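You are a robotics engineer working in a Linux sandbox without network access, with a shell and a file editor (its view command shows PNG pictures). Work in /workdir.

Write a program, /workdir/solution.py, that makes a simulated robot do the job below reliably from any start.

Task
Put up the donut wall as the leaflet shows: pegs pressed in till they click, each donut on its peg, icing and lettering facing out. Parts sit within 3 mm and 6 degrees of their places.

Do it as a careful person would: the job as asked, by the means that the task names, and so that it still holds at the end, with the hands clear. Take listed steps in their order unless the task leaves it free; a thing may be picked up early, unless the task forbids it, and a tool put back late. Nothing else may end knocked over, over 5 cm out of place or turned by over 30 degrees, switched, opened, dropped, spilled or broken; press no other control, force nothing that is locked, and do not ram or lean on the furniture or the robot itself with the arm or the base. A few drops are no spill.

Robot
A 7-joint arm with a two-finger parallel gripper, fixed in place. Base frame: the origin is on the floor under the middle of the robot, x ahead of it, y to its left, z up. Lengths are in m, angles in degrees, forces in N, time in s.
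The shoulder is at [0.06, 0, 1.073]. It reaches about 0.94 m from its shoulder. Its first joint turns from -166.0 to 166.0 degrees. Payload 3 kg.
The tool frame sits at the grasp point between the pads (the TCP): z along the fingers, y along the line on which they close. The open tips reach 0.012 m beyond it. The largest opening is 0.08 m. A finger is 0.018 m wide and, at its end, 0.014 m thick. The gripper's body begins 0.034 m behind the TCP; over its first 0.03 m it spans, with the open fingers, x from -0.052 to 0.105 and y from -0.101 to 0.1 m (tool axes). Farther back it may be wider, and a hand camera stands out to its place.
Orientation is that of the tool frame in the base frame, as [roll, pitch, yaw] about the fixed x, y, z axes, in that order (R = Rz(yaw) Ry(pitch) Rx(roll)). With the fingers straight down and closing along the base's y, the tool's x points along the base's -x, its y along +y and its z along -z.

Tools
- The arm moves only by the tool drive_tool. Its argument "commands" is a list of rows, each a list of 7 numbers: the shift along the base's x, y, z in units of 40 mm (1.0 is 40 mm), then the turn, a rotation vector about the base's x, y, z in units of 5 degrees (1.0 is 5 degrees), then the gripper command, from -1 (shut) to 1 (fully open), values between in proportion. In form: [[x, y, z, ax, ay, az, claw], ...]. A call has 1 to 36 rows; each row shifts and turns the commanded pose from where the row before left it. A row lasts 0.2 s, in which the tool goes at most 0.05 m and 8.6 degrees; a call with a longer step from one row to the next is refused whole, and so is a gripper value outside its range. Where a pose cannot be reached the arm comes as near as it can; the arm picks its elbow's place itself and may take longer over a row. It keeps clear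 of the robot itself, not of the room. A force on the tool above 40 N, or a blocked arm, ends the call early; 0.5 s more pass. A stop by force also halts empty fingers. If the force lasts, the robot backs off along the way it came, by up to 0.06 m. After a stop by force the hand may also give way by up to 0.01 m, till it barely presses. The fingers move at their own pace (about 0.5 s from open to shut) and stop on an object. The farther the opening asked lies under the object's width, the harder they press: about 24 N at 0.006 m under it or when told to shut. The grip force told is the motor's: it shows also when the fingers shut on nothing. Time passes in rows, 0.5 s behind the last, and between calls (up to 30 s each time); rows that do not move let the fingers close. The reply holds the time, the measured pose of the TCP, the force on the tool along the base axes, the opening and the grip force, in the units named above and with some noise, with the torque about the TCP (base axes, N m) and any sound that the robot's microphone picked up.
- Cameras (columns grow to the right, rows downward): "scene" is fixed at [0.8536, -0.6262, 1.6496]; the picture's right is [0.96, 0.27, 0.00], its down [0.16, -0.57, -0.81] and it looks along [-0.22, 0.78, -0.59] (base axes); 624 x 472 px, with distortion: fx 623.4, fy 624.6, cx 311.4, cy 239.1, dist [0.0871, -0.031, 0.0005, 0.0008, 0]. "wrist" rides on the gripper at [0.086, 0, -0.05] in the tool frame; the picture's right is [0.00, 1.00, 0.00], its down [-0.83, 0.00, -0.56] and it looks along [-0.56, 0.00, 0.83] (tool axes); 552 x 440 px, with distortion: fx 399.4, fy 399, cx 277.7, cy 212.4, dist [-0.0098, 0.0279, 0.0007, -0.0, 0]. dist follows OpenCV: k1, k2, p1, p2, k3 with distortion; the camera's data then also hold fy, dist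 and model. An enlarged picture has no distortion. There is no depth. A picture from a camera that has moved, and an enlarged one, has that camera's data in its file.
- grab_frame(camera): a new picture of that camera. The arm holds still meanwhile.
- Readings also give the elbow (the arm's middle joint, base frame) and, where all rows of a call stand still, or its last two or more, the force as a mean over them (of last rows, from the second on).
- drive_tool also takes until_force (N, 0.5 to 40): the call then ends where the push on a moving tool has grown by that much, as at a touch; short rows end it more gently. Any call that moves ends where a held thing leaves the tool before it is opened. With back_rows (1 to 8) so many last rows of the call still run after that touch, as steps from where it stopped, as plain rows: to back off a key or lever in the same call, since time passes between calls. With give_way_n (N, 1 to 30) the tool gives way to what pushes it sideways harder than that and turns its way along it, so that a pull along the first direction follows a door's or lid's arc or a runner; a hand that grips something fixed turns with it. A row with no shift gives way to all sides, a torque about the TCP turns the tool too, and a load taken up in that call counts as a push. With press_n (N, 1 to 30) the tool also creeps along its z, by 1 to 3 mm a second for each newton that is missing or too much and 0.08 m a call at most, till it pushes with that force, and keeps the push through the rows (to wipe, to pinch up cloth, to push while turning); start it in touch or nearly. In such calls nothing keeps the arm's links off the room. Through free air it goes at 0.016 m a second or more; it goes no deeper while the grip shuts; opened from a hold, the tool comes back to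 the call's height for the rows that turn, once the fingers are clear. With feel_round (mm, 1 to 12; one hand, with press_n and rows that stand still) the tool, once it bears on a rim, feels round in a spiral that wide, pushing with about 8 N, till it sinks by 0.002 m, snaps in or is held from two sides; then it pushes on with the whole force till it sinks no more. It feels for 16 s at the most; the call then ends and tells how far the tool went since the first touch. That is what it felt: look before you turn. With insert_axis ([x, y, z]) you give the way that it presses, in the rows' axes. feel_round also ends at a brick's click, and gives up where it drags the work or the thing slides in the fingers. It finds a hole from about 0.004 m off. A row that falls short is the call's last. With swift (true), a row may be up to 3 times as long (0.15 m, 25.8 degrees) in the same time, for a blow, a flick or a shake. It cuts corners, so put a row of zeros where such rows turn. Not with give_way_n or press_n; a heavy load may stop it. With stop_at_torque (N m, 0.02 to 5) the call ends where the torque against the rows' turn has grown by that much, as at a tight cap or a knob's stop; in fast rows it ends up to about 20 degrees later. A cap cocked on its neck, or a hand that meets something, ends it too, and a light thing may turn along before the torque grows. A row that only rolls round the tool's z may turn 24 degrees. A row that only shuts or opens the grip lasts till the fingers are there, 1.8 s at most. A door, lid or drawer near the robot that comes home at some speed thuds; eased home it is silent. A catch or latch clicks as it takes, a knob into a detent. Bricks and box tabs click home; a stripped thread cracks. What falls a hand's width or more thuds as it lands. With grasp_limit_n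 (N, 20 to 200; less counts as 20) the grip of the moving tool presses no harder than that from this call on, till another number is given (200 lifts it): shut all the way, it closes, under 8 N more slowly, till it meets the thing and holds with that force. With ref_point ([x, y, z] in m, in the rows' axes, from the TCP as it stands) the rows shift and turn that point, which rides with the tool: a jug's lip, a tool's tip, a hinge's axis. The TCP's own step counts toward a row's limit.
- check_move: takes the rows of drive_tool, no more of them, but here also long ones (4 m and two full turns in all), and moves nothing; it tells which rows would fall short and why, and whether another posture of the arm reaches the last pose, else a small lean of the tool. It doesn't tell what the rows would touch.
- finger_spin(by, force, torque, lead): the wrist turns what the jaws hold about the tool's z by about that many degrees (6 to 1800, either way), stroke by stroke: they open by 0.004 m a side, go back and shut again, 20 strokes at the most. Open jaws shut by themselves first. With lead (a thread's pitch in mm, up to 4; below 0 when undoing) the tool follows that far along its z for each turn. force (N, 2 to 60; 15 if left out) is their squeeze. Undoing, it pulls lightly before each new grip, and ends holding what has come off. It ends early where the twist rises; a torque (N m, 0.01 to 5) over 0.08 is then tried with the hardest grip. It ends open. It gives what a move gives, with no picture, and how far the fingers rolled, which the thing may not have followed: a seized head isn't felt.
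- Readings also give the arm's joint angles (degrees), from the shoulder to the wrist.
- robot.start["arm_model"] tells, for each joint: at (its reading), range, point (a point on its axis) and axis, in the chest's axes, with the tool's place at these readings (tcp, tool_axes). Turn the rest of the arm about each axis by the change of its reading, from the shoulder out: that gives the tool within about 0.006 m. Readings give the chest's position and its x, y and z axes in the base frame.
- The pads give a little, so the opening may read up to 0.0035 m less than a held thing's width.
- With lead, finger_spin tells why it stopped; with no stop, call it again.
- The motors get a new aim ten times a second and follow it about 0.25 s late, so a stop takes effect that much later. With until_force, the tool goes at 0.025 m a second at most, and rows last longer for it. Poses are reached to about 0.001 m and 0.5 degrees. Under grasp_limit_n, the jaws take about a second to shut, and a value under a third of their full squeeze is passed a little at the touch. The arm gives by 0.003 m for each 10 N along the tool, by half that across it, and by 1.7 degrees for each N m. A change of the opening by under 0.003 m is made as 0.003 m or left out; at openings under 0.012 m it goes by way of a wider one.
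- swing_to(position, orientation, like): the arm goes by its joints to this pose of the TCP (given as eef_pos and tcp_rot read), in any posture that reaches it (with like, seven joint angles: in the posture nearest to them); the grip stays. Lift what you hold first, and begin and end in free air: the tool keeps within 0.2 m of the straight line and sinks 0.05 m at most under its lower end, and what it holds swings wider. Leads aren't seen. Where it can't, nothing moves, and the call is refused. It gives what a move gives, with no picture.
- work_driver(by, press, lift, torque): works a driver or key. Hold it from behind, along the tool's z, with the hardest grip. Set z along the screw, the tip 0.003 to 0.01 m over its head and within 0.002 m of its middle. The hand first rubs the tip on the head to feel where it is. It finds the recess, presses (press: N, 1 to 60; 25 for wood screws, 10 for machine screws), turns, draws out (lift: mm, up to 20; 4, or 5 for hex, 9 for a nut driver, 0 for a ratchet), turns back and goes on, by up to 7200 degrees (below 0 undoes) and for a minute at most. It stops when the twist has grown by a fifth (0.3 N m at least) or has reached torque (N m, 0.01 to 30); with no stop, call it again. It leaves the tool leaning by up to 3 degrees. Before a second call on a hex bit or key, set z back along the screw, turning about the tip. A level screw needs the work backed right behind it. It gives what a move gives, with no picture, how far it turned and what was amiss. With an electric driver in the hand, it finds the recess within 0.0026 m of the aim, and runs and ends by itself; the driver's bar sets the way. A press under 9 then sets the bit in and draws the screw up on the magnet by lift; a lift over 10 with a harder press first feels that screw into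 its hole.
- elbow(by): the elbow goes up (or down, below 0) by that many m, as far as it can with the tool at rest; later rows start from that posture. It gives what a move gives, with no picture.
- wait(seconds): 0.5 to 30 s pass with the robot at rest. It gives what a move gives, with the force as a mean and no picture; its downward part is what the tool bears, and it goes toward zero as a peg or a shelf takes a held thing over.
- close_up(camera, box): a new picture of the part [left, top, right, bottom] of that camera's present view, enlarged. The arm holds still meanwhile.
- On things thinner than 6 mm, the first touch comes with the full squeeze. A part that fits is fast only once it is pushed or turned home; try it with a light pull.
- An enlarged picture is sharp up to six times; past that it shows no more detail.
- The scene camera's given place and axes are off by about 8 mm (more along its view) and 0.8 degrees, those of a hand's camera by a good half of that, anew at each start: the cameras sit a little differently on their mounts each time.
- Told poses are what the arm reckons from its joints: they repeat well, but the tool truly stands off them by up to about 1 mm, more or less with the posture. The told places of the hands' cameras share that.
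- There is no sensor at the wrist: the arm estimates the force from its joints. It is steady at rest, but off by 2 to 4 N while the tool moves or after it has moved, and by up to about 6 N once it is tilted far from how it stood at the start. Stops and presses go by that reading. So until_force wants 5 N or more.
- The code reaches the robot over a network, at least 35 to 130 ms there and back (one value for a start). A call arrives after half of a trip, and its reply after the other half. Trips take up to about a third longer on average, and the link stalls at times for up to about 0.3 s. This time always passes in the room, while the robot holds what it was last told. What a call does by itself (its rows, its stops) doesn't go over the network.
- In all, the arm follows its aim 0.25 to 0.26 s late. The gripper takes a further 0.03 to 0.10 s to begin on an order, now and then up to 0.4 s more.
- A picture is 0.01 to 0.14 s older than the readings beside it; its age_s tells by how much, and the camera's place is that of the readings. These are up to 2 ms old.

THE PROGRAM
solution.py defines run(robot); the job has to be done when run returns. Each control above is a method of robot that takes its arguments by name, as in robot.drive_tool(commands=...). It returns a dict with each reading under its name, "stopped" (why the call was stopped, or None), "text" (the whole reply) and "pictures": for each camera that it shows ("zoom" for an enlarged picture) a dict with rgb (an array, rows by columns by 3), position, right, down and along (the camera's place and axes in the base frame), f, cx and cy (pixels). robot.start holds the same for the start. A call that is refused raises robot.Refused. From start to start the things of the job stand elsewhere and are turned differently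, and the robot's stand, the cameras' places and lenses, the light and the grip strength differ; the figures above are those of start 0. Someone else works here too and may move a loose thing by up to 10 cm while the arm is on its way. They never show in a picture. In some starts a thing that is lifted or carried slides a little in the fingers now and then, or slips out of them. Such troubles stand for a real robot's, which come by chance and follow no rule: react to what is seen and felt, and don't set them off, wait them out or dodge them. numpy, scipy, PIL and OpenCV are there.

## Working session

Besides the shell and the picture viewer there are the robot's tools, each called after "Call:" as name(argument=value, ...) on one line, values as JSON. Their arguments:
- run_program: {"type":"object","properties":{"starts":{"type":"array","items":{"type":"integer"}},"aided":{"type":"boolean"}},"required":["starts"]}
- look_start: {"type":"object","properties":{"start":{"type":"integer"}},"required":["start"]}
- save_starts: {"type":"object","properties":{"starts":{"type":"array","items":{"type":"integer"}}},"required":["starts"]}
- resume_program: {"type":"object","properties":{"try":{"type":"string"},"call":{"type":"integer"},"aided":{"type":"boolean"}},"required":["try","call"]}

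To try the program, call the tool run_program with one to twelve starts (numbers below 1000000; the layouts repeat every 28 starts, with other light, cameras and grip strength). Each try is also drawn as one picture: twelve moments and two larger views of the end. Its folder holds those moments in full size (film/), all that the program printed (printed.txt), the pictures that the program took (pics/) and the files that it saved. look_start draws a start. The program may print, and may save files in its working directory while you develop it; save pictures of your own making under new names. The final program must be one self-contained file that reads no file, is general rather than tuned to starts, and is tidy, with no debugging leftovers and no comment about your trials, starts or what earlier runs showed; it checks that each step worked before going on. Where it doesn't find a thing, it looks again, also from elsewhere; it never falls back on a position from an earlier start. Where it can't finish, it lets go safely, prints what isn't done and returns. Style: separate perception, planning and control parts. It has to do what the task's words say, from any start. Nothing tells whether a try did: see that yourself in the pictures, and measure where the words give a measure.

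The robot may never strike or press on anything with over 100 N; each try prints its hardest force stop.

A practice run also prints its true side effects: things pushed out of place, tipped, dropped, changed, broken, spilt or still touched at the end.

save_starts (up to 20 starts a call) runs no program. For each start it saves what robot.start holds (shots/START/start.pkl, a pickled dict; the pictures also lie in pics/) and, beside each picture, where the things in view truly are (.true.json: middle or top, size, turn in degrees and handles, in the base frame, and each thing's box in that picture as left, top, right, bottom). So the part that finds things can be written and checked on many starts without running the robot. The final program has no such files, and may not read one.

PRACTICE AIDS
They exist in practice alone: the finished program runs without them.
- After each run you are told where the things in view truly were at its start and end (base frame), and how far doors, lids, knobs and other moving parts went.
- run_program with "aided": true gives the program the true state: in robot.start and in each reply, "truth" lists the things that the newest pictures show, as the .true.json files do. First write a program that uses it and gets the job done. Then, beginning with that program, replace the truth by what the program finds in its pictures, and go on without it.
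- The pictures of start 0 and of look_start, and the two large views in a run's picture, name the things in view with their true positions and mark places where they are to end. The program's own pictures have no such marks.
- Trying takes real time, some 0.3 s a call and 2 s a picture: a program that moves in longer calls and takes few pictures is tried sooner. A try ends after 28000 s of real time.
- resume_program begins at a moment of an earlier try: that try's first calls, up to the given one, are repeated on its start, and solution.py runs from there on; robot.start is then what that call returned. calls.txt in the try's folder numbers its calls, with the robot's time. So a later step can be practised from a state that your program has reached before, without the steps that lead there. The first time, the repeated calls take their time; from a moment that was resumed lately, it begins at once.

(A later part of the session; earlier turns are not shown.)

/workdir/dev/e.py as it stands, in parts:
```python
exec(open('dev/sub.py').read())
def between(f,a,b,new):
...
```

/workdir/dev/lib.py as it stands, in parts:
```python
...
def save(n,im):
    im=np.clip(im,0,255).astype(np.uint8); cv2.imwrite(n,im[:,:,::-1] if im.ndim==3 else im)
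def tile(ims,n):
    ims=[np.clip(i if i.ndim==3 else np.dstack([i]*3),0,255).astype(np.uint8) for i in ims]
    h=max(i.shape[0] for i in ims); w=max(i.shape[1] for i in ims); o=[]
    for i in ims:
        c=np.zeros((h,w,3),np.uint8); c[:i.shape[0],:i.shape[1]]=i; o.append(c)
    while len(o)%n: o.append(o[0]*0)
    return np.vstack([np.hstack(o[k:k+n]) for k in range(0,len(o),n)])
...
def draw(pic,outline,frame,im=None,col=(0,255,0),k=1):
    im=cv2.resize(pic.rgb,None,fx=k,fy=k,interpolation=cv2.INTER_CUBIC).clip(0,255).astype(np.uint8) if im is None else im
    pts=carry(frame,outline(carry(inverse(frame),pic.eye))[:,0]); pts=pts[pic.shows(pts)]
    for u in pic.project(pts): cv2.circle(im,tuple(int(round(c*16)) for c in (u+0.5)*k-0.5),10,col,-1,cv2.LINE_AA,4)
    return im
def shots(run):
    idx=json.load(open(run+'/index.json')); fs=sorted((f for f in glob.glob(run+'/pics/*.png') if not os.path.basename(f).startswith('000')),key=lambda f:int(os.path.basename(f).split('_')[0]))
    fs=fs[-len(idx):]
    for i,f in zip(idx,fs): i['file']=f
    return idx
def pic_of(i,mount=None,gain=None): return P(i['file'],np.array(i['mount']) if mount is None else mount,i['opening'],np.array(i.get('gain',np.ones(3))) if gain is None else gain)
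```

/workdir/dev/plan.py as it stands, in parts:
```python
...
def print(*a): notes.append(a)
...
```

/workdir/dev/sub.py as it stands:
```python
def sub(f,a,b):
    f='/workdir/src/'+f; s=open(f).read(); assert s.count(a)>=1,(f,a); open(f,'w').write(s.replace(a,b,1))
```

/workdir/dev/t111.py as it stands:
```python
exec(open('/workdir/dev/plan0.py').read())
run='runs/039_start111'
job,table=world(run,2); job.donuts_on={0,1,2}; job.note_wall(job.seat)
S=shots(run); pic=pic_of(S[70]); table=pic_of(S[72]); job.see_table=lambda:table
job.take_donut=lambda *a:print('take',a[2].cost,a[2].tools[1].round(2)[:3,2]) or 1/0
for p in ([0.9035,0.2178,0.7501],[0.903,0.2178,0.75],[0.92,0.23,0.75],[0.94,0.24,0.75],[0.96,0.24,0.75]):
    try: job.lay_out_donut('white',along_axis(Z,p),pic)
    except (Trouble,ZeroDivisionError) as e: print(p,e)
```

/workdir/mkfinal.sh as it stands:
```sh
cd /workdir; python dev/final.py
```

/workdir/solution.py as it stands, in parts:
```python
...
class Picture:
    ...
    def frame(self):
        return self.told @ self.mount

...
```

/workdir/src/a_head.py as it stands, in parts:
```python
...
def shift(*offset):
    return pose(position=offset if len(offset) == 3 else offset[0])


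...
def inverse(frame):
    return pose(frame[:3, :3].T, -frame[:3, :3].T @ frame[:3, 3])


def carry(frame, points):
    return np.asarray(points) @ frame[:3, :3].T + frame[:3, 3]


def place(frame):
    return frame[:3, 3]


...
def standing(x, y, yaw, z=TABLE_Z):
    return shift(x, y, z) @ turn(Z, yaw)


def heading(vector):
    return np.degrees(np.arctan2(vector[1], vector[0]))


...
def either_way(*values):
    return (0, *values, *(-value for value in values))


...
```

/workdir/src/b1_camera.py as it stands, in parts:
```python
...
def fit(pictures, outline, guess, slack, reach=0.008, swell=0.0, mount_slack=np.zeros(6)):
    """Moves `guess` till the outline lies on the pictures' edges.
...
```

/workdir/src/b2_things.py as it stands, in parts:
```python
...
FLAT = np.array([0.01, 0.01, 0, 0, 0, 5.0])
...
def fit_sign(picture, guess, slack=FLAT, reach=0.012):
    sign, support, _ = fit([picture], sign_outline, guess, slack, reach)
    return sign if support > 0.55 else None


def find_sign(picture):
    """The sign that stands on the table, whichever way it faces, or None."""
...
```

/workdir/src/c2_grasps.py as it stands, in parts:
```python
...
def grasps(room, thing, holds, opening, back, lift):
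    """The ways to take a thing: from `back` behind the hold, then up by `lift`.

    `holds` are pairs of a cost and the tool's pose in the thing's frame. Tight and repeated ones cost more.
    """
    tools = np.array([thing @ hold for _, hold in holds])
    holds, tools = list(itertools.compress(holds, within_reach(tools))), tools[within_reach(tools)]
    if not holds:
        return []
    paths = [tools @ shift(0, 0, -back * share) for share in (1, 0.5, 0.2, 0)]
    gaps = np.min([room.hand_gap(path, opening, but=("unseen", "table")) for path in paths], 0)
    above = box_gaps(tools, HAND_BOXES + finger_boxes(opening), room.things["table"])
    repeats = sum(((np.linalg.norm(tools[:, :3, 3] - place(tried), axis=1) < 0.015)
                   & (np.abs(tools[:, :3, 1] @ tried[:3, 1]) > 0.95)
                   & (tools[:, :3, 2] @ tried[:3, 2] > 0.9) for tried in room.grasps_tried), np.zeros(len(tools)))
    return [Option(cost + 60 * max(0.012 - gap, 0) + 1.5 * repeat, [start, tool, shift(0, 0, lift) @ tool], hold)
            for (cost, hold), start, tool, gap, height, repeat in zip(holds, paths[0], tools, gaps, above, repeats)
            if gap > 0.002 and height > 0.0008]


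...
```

```bash
cd /workdir && sed -i 's/if gap > 0.002 and height > 0.0008\]/if gap > 0.002 and height > 0.0005]/' src/c2_grasps.py && python dev/t111.py | grep -v "^lay\|^take"; sed -n '/^5[2-9] /,/^60 /p' runs/039_start111/log.txt | cut -c1-130 | head; grep "PIC" runs/039_start111/log.txt | sed -n 10,24p; sed -n 128,178p src/b2_things.py; python - <<'EOF'
exec(open('/workdir/dev/lib.py').read())
S=shots('runs/039_start111')
for k,i in enumerate(S[:24]):
    for t in i['truth']:
        if 'donut sign' in t['name']: print(k,i['n'],t['centre'],t['yaw'],t['tilt'])
EOF
```

```text
[0.9035, 0.2178, 0.7501] division by zero
[0.903, 0.2178, 0.75] division by zero
[0.92, 0.23, 0.75] division by zero
[0.94, 0.24, 0.75] found no way to lay the donut out
[0.96, 0.24, 0.75] found no way to lay the donut out
52 drive_tool {'grasp_limit_n': 200} t 81 p [0.5909, 0.4985, 0.9465] F [-0.9, 0.8, 0.1] op 0.0498 g 0.0 q [83, 52, -47, 78, 4, 62,
53 drive_tool  t 82 p [0.5685, 0.5204, 0.9974] F [-1.4, -0.2, -0.5] op 0.0498 g 0.1 q [84, 49, -47, 74, 2, 69, -87]  
54 swing_to  t 85 p [0.5197, 0.4303, 1.1244] F [1.2, 1.0, 0.6] op 0.0498 g 0.0 q [91, 26, -59, 88, 22, 83, -16]  
55 PIC #14 put_up_board>see_board>view
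## board seen [ 0.3  0.9 -1.9] [-0.   0.1 -0.1]
56 swing_to  t 88 p [0.3381, 0.4782, 0.8908] F [-0.5, -0.5, -0.2] op 0.0498 g 0.0 q [110, 26, -51, 125, 29, 42, 62]  
57 PIC #15 put_up_sign>find_the_sign>find_standing_sign>view
58 swing_to  t 92 p [0.3721, 0.4555, 0.8334] F [-0.7, 1.1, 1.9] op 0.0498 g 0.2 q [95, 30, -38, 125, 32, 35, -35]  
59 PIC #16 put_up_sign>take_sign
## lies there 0.82 0.0033 0.65
23 PIC #9 ready_sign>find_standing_sign>survey>view
25 PIC #10 ready_sign>find_standing_sign>view
27 PIC #11 put_up_board>see_board>view
31 PIC #12 put_up_board>take_board
42 PIC #13 put_up_board
55 PIC #14 put_up_board>see_board>view
57 PIC #15 put_up_sign>find_the_sign>find_standing_sign>view
59 PIC #16 put_up_sign>take_sign
82 PIC #17 put_up_sign>find_the_sign>find_fallen_sign>find_fallen>close_views>view
84 PIC #18 put_up_sign>find_the_sign>find_fallen_sign>find_fallen>close_views>view
86 PIC #19 put_up_sign>find_the_sign>find_fallen_sign>find_fallen>close_views>view
89 PIC #20 put_up_sign>find_the_sign>find_fallen_sign>find_the_pegs>survey>view
92 PIC #21 put_up_sign>find_the_sign>find_fallen_sign>find_the_pegs>close_views>view
94 PIC #22 put_up_sign>take_sign
109 PIC #23 put_up_sign>wall_views>view
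    return frame if support > 0.6 else None


def sign_outline(eye):
    return box_outline(SIGN, eye, CREAM)


def fit_sign(picture, guess, slack=FLAT, reach=0.012):
    sign, support, _ = fit([picture], sign_outline, guess, slack, reach)
    return sign if support > 0.55 else None


def find_sign(picture):
    """The sign that stands on the table, whichever way it faces, or None."""
    centre = ground(picture, TABLE_Z)
    cell = 0.002 if picture.scale(place(centre)) > 1200 else 0.003
    plans = [Plan(picture, shift(0, 0, z) @ centre, 150 * cell, cell) for z in (0.036, 0.018)]
    cream = np.all([ndimage.binary_fill_holes(is_cream(plan)) & plan.shown for plan in plans], 0)

    def score(mean):
        inside = np.min([mean(0, (-0.008, 0.008), (y, y + 0.04)) for y in (-0.06, -0.02, 0.02)], 0)
        flanks = [mean(0, (side * 0.024, side * 0.036), (-0.06, 0.06)) for side in (-1, 1)]
        flanks += [mean(0, (-0.01, 0.01), (side * 0.07, side * 0.09)) for side in (-1, 1)]
        return inside - np.max(flanks, 0) + 0.2 * mean(0, (-0.014, 0.014), (-0.07, 0.07))

    strength, frame = plans[0].search([cream], score, 4.0)
    return fit_sign(picture, standing(*place(frame)[:2], heading(frame[:, 0]))) if strength > 0.4 else None


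def lettering(picture, sign):
    """The sign's pose with its lettering toward -x, or None if the picture does not tell."""
    if carry(inverse(sign), picture.eye)[0] > 0:
        sign = sign @ turn(Z, 180)
    face = carry(sign, grid([-SIGN[0] / 2], np.linspace(-0.045, 0.045, 60), np.linspace(0.011, 0.031, 12)))
    _, warm, _ = picture.tones_at(face)
    if len(warm) < 0.6 * len(face) or unit(face.mean(0) - picture.eye) @ sign[:3, 0] < 0.25:
        return None
    return sign if np.mean(warm > 28) > 0.08 else sign @ turn(Z, 180)


def slotted(picture, sign):
    """The sign's pose with its slot toward -z, or None if the picture does not tell."""
    over = shift(SIGN[2] * Z) @ turn(X, 180)
    if carry(inverse(sign), picture.eye)[2] > 0:
        sign = sign @ over
    slot, *ends = (picture.tones_at(carry(sign, grid([-0.002, 0, 0.002], y + np.linspace(-0.01, 0.01, 8), [0])))[0]
                   for y in (0, -0.046, 0.046))
    if min(len(slot), len(np.concatenate(ends))) < 20 or unit(place(sign) - picture.eye) @ sign[:3, 2] < 0.25:
        return None
    print("slot", round(np.median(slot) / np.median(np.concatenate(ends)), 2))  # DEV
    return sign if np.median(slot) < 0.72 * np.median(np.concatenate(ends)) else sign @ over
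0 3 [0.376, 0.465, 0.761] 68.0 0
1 5 [0.376, 0.465, 0.761] 68.0 0
2 7 [0.376, 0.465, 0.761] 68.0 0
3 9 [0.376, 0.465, 0.761] 68.0 0
4 11 [0.376, 0.465, 0.761] 68.0 0
5 14 [0.376, 0.465, 0.761] 68.0 0
6 17 [0.376, 0.465, 0.761] 68.0 0
7 19 [0.376, 0.465, 0.761] 68.0 0
8 21 [0.376, 0.465, 0.761] 68.0 0
9 23 [0.376, 0.465, 0.761] 68.0 0
10 25 [0.376, 0.465, 0.761] 68.0 0
11 27 [0.376, 0.465, 0.761] 68.0 0
12 31 [0.376, 0.465, 0.761] 68.0 0
13 42 [0.376, 0.465, 0.761] 68.0 0
14 55 [0.376, 0.465, 0.761] 68.0 0
15 57 [0.376, 0.465, 0.761] 68.0 0
16 59 [0.376, 0.465, 0.761] 68.0 0
17 82 [0.375, 0.466, 0.761] 68.0 0
18 84 [0.375, 0.466, 0.761] 68.0 0
19 86 [0.375, 0.466, 0.761] 68.0 0
20 89 [0.375, 0.466, 0.761] 68.0 0
21 92 [0.375, 0.466, 0.761] 68.0 0
22 94 [0.375, 0.466, 0.761] 68.0 0
23 109 [0.59, 0.5, 0.969] -45.0 0
```

```bash
cd /workdir && cat > dev/t111s.py <<'EOF'
exec(open('/workdir/dev/lib.py').read())
S=shots('runs/039_start111'); true=standing(0.376,0.465,68-90); ims=[]
s=find_sign(pic_of(S[9])); print(9,place(s),heading(s[:,0]))
for k in (10,15):
    p=pic_of(S[k]); a=find_sign(p); b=fit_sign(p,s); print(k,[x is not None and (place(x).round(4),round(heading(x[:,0]),1)) for x in (a,b)], [round(fit([p],sign_outline,x,FLAT,0.012)[1],2) for x in (true,a if a is not None else s)])
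    s=a if a is not None else b
    ims.append(draw(p,sign_outline,s))
p=pic_of(S[16]); up=Z; print(fit([p],sign_outline,s,np.r_[0.003*(1-up),up],0.005)[1],fit([p],sign_outline,true,np.r_[0.003*(1-up),up],0.005)[1]); ims.append(draw(p,sign_outline,s))
save('dev/g.png',tile(ims,3))
EOF
python dev/t111s.py
```

```text
9 [0.3752 0.4639 0.74  ] 158.0863865706985
10 [(array([0.3753, 0.4636, 0.74  ]), np.float64(158.2)), (array([0.3753, 0.4636, 0.74  ]), np.float64(158.2))] [np.float64(0.94), np.float64(0.94)]
15 [(array([0.3716, 0.4552, 0.74  ]), np.float64(158.3)), (array([0.3752, 0.464 , 0.74  ]), np.float64(158.1))] [np.float64(0.9), np.float64(0.9)]
0.5106382978723404 0.7553191489361702
```

View /workdir/dev/g.png

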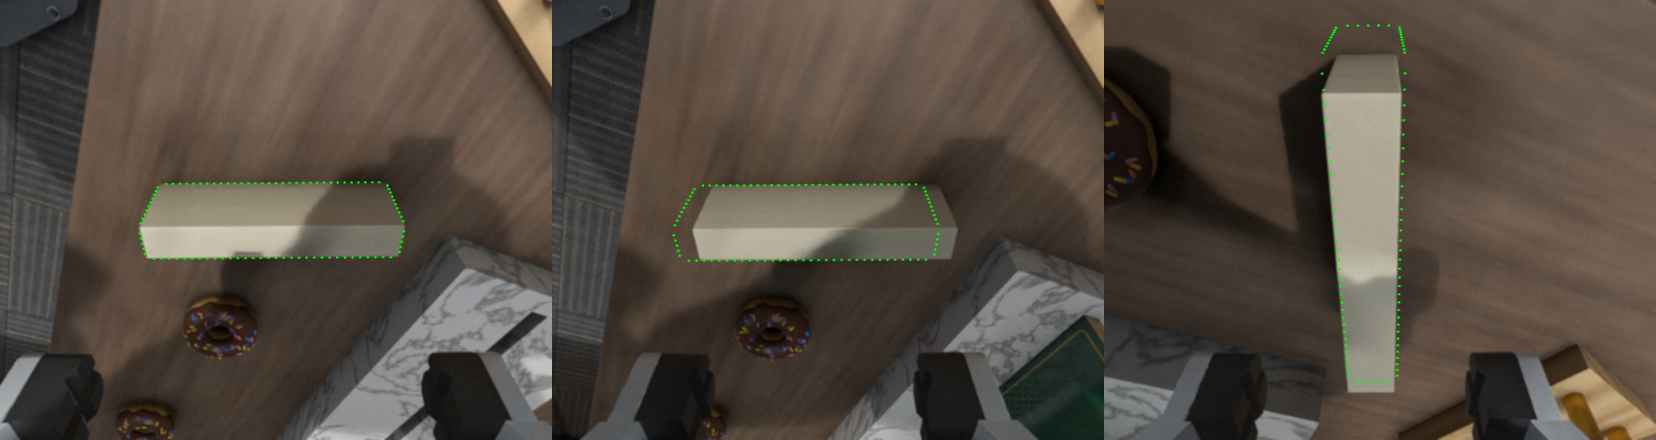

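```bash
cd /workdir && grep -n "^FLAT" src/*.py && python - <<'EOF'
exec(open('dev/sub.py').read())
sub('b2_things.py','''    sign, support, _ = fit([picture], sign_outline, guess, slack, reach)
    return sign if support > 0.55 else None
''','''    """The sign near the guess, or None. Its long edges fit anywhere along it, so several places are tried."""
    fits = [fit([picture], sign_outline, guess @ shift(0, along, 0), slack, reach)
            for along in either_way(0.011 * (slack[1] > 0))]
    sign, support, _ = max(fits, key=lambda found: found[1] + 0.02 * (found is fits[0]))
    return sign if support > 0.55 else None
''')
EOF
python dev/t111s.py; cat > dev/tsign.py <<'EOF'
exec(open('/workdir/dev/lib.py').read())
errs=[]
for run in sorted(glob.glob('runs/039_*')+glob.glob('runs/027_*')):
    S=shots(run); o=''
    for i in S:
        T=[t for t in i['truth'] if 'donut sign' in t['name']]
        if not T or T[0]['tilt']>2 or T[0]['centre'][2]>0.77: continue
        true=standing(*T[0]['centre'][:2],T[0]['yaw']-90); p=pic_of(i)
        if i['tag'].endswith('find_standing_sign>view'): s=find_sign(p)
        elif i['tag'].endswith('take_sign'): s=fit_sign(p,true,np.r_[0.003*(1-Z),Z],0.005)
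        else: continue
        o+=' '+i['tag'][-4:]+str(None if s is None else (carry(inverse(true),place(s))[:2]*1000).round(1))
    print(run[-8:],o)
EOF
python dev/tsign.py
```

```text
src/b2_things.py:4:FLAT = np.array([0.01, 0.01, 0, 0, 0, 5.0])
9 [0.3752 0.4639 0.74  ] 158.0863865706985
10 [(array([0.3753, 0.4636, 0.74  ]), np.float64(158.2)), (array([0.3753, 0.4636, 0.74  ]), np.float64(158.2))] [np.float64(0.94), np.float64(0.94)]
15 [(array([0.3752, 0.464 , 0.74  ]), np.float64(158.1)), (array([0.3752, 0.464 , 0.74  ]), np.float64(158.1))] [np.float64(0.9), np.float64(0.9)]
0.7553191489361702 0.7553191489361702
_start24  view[-1.1 -0.2] view[-0.5 -0.2] sign[-0.3 -0.8]
_start43  view[ 1.3 -1.8] sign[ 0.6 -0.8]
_start46  view[ 0.8 -0.7] view[ 0.3 -0.8] sign[ 0.5 -2.3]
_start51  view[1.1 0.8] sign[ 0.1 -0.1] view[-2.1 -0.6] sign[-0.2 -0.2]
_start54  view[0.1 0.3] view[ 0.7 -0.1] sign[-0.2  0.5]
_start56  view[1.3 0.1] view[1.1 0.6] sign[ 0.6 -0.6]
_start57  view[-0.2 -0.6] view[-0.2 -0.3] sign[ 0.  -0.2] sign[ 0.1 -0.3]
_start58  view[-0.8 -0.9] view[-1.3 -0.3] sign[-0.8 -0.9]
_start59  view[1.5 0.5] view[1.3 0.4] sign[1. 1.]
_start60  view[-0.2  0.8] view[-2.3 -0.8] sign[-0.6 -0.2]
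_start61  view[-1.   0.6] view[1.9 1.3] sign[-0.   0.8]
_start62  view[0.1 1.4] view[-0.4  2.5] sign[-0.3  0.9]
start103  view[-0.5  0.5] sign[-1.2  1.1] viewNone sign[-0.1 -1.5]
start104  view[-1.3  1.6] sign[ 0.8 -5.5] viewNone sign[-0.2  4.5]
start106  view[2.1 2.8] view[1.6 3.2] sign[1.4 3.2]
start107  view[-0.8 -0.2] sign[-0.7 -0.1] view[-1.4 -1.1] sign[-0.9 -1.8]
start110  view[1.  0.8] view[0.3 1.6] sign[1.2 0.9]
start111  view[-0.1 -1.6] view[-0.4 -1.3] sign[ 0.2 -1.9] sign[-0.4 -2.6]
start131  view[2.6 0.2] sign[-0.1  0.1] view[-1.5  2. ] sign[-0.6  0.7]
start132  view[-0.8 -0.6] sign[-0.3 -0.7] view[ 0.4 -1.4] sign[ 0.6 -2.2]
start134  view[-1.3  0.5] view[-1.2  1.2] sign[-0.8  0.8]
start138  view[2.5 1.9] view[1.  1.3] sign[0.6 0.9]
start139  view[-1.1  1. ] view[-0.9  1.3] sign[-0.5  0.4]
start162  view[-0.1 -1. ] view[ 0.2 -0. ] sign[ 0.2 -0.4]
```

```bash
cd /workdir && cat > dev/t104s.py <<'EOF'
exec(open('/workdir/dev/lib.py').read())
S=shots('runs/039_start104'); ims=[]
for i in S:
    T=[t for t in i['truth'] if 'donut sign' in t['name']]
    if not T or T[0]['tilt']>2 or T[0]['centre'][2]>0.77: continue
    true=standing(*T[0]['centre'][:2],T[0]['yaw']-90); p=pic_of(i)
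    if i['tag'].endswith('take_sign'):
        for a in (0,0.011,-0.011):
            s,sup,_=fit([p],sign_outline,true@shift(0,a,0),np.r_[0.003*(1-Z),Z],0.005); print(a,(carry(inverse(true),place(s))[:2]*1000).round(1),round(sup,2))
        ims.append(draw(p,sign_outline,true))
    elif i['tag'].endswith('find_standing_sign>view'): ims.append(draw(p,sign_outline,true))
save('dev/g.png',tile([cv2.resize(x,None,fx=0.8,fy=0.8) for x in ims],4))
EOF
python dev/t104s.py
```

```text
0 [0.8 0. ] 0.81
0.011 [ 0.7 10.5] 0.74
-0.011 [ 0.8 -5.5] 0.87
0 [-0.1  0.2] 0.79
0.011 [-0.2  4.5] 0.81
-0.011 [-0.1 -9.5] 0.6
```

View /workdir/dev/g.png

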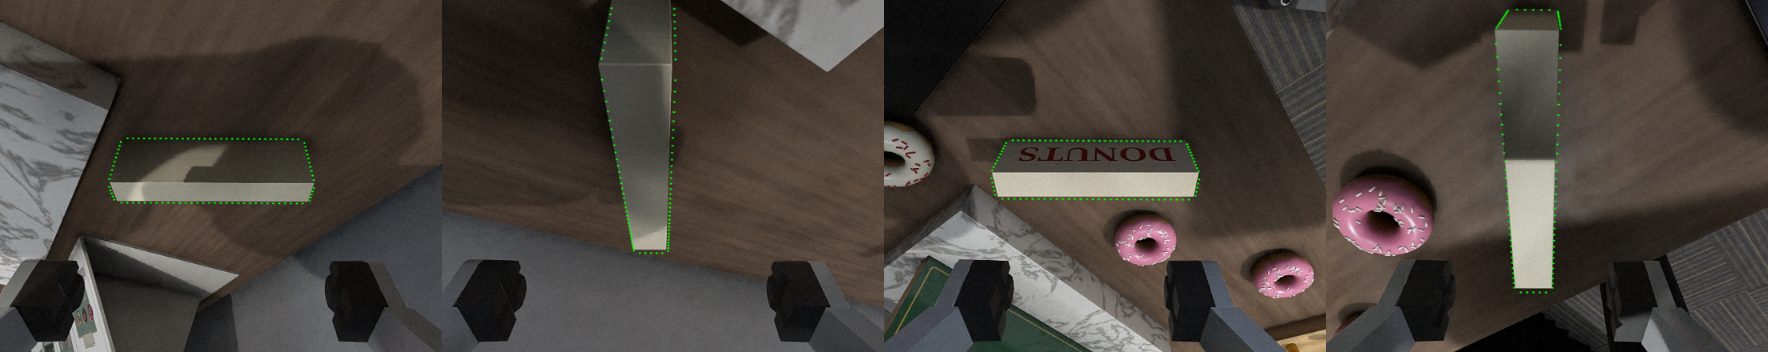

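```bash
cd /workdir && python - <<'EOF'
exec(open('dev/sub.py').read())
sub('b2_things.py','''def fit_sign(picture, guess, slack=FLAT, reach=0.012):
    """The sign near the guess, or None. Its long edges fit anywhere along it, so several places are tried."""
    fits = [fit([picture], sign_outline, guess @ shift(0, along, 0), slack, reach)
            for along in either_way(0.011 * (slack[1] > 0))]
    sign, support, _ = max(fits, key=lambda found: found[1] + 0.02 * (found is fits[0]))
''','''def fit_sign(picture, guess, slack=FLAT, reach=0.012, shifts=(0,)):
    """The sign near the guess, or near the guess so shifted along its length; or None."""
    sign, support, _ = max((fit([picture], sign_outline, guess @ shift(0, along, 0), slack, reach) for along in shifts),
                           key=lambda found: found[1])
''')
sub('b2_things.py','''    return fit_sign(picture, standing(*place(frame)[:2], heading(frame[:, 0]))) if strength > 0.4 else None
''','''    guess = standing(*place(frame)[:2], heading(frame[:, 0]))
    return fit_sign(picture, guess, shifts=either_way(0.011)) if strength > 0.4 else None
''')
EOF
python dev/tsign.py | tail -13; sh mkfinal.sh; cp solution.py dev/final_041.py; wc solution.py; awk 'length>120' solution.py | head
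```

```text
_start62  view[0.1 1.4] view[-0.4  2.5] sign[-0.3  0.9]
start103  view[-0.5  0.5] sign[-1.2  1.1] viewNone sign[-0.1 -1.5]
start104  view[-1.6 10.8] sign[0.8 0. ] viewNone sign[-0.1  0.2]
start106  view[2.1 2.8] view[1.6 3.2] sign[1.4 3.2]
start107  view[-0.8 -0.2] sign[-0.7 -0.1] view[-1.4 -1.1] sign[-0.9 -1.8]
start110  view[1.  0.8] view[0.3 1.6] sign[1.2 0.9]
start111  view[-0.1 -1.6] view[-0.4 -1.3] sign[ 0.2 -1.9] sign[-0.4 -2.6]
start131  view[2.6 0.2] sign[-0.1  0.1] view[-1.5  2. ] sign[-0.6  0.7]
start132  view[-0.8 -0.6] sign[-0.3 -0.7] view[ 0.4 -1.4] sign[ 0.6 -2.2]
start134  view[-1.3  0.5] view[-1.2  1.2] sign[-0.8  0.8]
start138  view[2.5 1.9] view[1.  1.3] sign[0.6 0.9]
start139  view[-1.1  1. ] view[-0.9  1.3] sign[-0.5  0.4]
start162  view[-0.1 -1. ] view[ 0.2 -0. ] sign[ 0.2 -0.4]
unused numpy 16
2664 lines; longest 120
  2664  15663 135117 solution.py
```

```bash
cd /workdir && cat > dev/tsign2.py <<'EOF'
exec(open('/workdir/dev/lib.py').read())
res={}; got=[]
fit_sign=lambda p,g,**k: got.append(g)
n=0
for run in sorted(glob.glob('runs/039_*')+glob.glob('runs/02[1-7]_*')):
    try: S=shots(run)
    except Exception: continue
    for i in S:
        T=[t for t in i['truth'] if 'donut sign' in t['name']]
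        if not T or T[0]['tilt']>2 or T[0]['centre'][2]>0.77 or not i['tag'].endswith('find_standing_sign>view'): continue
        true=standing(*T[0]['centre'][:2],T[0]['yaw']-90); p=pic_of(i); got.clear(); find_sign(p)
        if not got: continue
        g=got[0]; F=lambda g,r=0.012: fit([p],sign_outline,g,FLAT,r)[:2]
        fits=[F(g@shift(0,a,0)) for a in either_way(0.011)]; again=[F(f[0]) for f in fits]
        V={'one':fits[0],'two':again[0],'multi':max(fits,key=lambda f:f[1]),'multi.02':max(fits,key=lambda f:f[1]+0.02*(f is fits[0])),'multi.05':max(fits,key=lambda f:f[1]+0.05*(f is fits[0])),'multi2':max(again,key=lambda f:f[1]+0.02*(f is again[0]))}
        e={k:abs(carry(inverse(true),place(v[0]))[1]*1000) for k,v in V.items()}; n+=1
        if max(e.values())>4: print(run,i['n'],{k:round(v,1) for k,v in e.items()},[round(f[1],2) for f in fits])
print(n)
EOF
python dev/tsign2.py | sed 's/np.float64//g'
```

```text
runs/024_start29 21 {'one': (7.8), 'two': (0.2), 'multi': (0.2), 'multi.02': (0.2), 'multi.05': (0.2), 'multi2': (0.2)} [(0.67), (0.59), (0.91)]
runs/025_start29 21 {'one': (13.3), 'two': (13.4), 'multi': (0.0), 'multi.02': (0.0), 'multi.05': (0.0), 'multi2': (0.0)} [(0.71), (0.59), (0.93)]
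runs/025_start53 67 {'one': (0.3), 'two': (0.4), 'multi': (9.7), 'multi.02': (9.7), 'multi.05': (9.7), 'multi2': (9.7)} [(0.19), (0.22), (0.26)]
runs/026_start27 21 {'one': (16.4), 'two': (13.6), 'multi': (1.0), 'multi.02': (1.0), 'multi.05': (1.0), 'multi2': (1.0)} [(0.6), (0.57), (0.95)]
runs/027_start57 50 {'one': (18.1), 'two': (18.1), 'multi': (0.3), 'multi.02': (0.3), 'multi.05': (0.3), 'multi2': (0.3)} [(0.59), (0.55), (0.99)]
runs/039_start104 22 {'one': (1.6), 'two': (1.6), 'multi': (10.8), 'multi.02': (1.6), 'multi.05': (1.6), 'multi2': (1.6)} [(0.61), (0.49), (0.62)]
runs/039_start104 72 {'one': (1.4), 'two': (0.5), 'multi': (8.1), 'multi.02': (8.1), 'multi.05': (8.1), 'multi2': (9.5)} [(0.31), (0.38), (0.27)]
runs/039_start110 23 {'one': (6.3), 'two': (4.8), 'multi': (0.8), 'multi.02': (0.8), 'multi.05': (0.8), 'multi2': (0.8)} [(0.29), (0.13), (0.86)]
runs/039_start111 57 {'one': (10.7), 'two': (1.3), 'multi': (1.3), 'multi.02': (1.3), 'multi.05': (1.3), 'multi2': (1.3)} [(0.66), (0.57), (0.9)]
runs/039_start139 22 {'one': (13.2), 'two': (9.2), 'multi': (1.0), 'multi.02': (1.0), 'multi.05': (1.0), 'multi2': (1.0)} [(0.61), (0.57), (0.86)]
97
```

```bash
cd /workdir && python - <<'EOF'
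exec(open('dev/sub.py').read())
sub('b2_things.py','''    sign, support, _ = max((fit([picture], sign_outline, guess @ shift(0, along, 0), slack, reach) for along in shifts),
                           key=lambda found: found[1])
''','''    fits = [fit([picture], sign_outline, guess @ shift(0, along, 0), slack, reach) for along in shifts]
    sign, support, _ = max(fits, key=lambda found: found[1] + 0.05 * (found is fits[0]))
''')
EOF
sh mkfinal.sh; cp solution.py dev/final_041.py; grep -n "DEV\|Spy\|open(" solution.py | head -3; cat > dev/verdict.py <<'EOF'
import sys
for r in sys.argv[1:]:
    print('==',r[5:]); L=open(r+'/printed.txt').read().splitlines(); prev=None; n=0; out=[]
    for l in L+[None]:
        if l==prev: n+=1
        else:
            if prev: out.append(prev+(' x%d'%n if n>1 else ''))
            prev,n=l,1
    print('   '+' | '.join(out))
EOF
```

```text
unused numpy 16
2664 lines; longest 120
```

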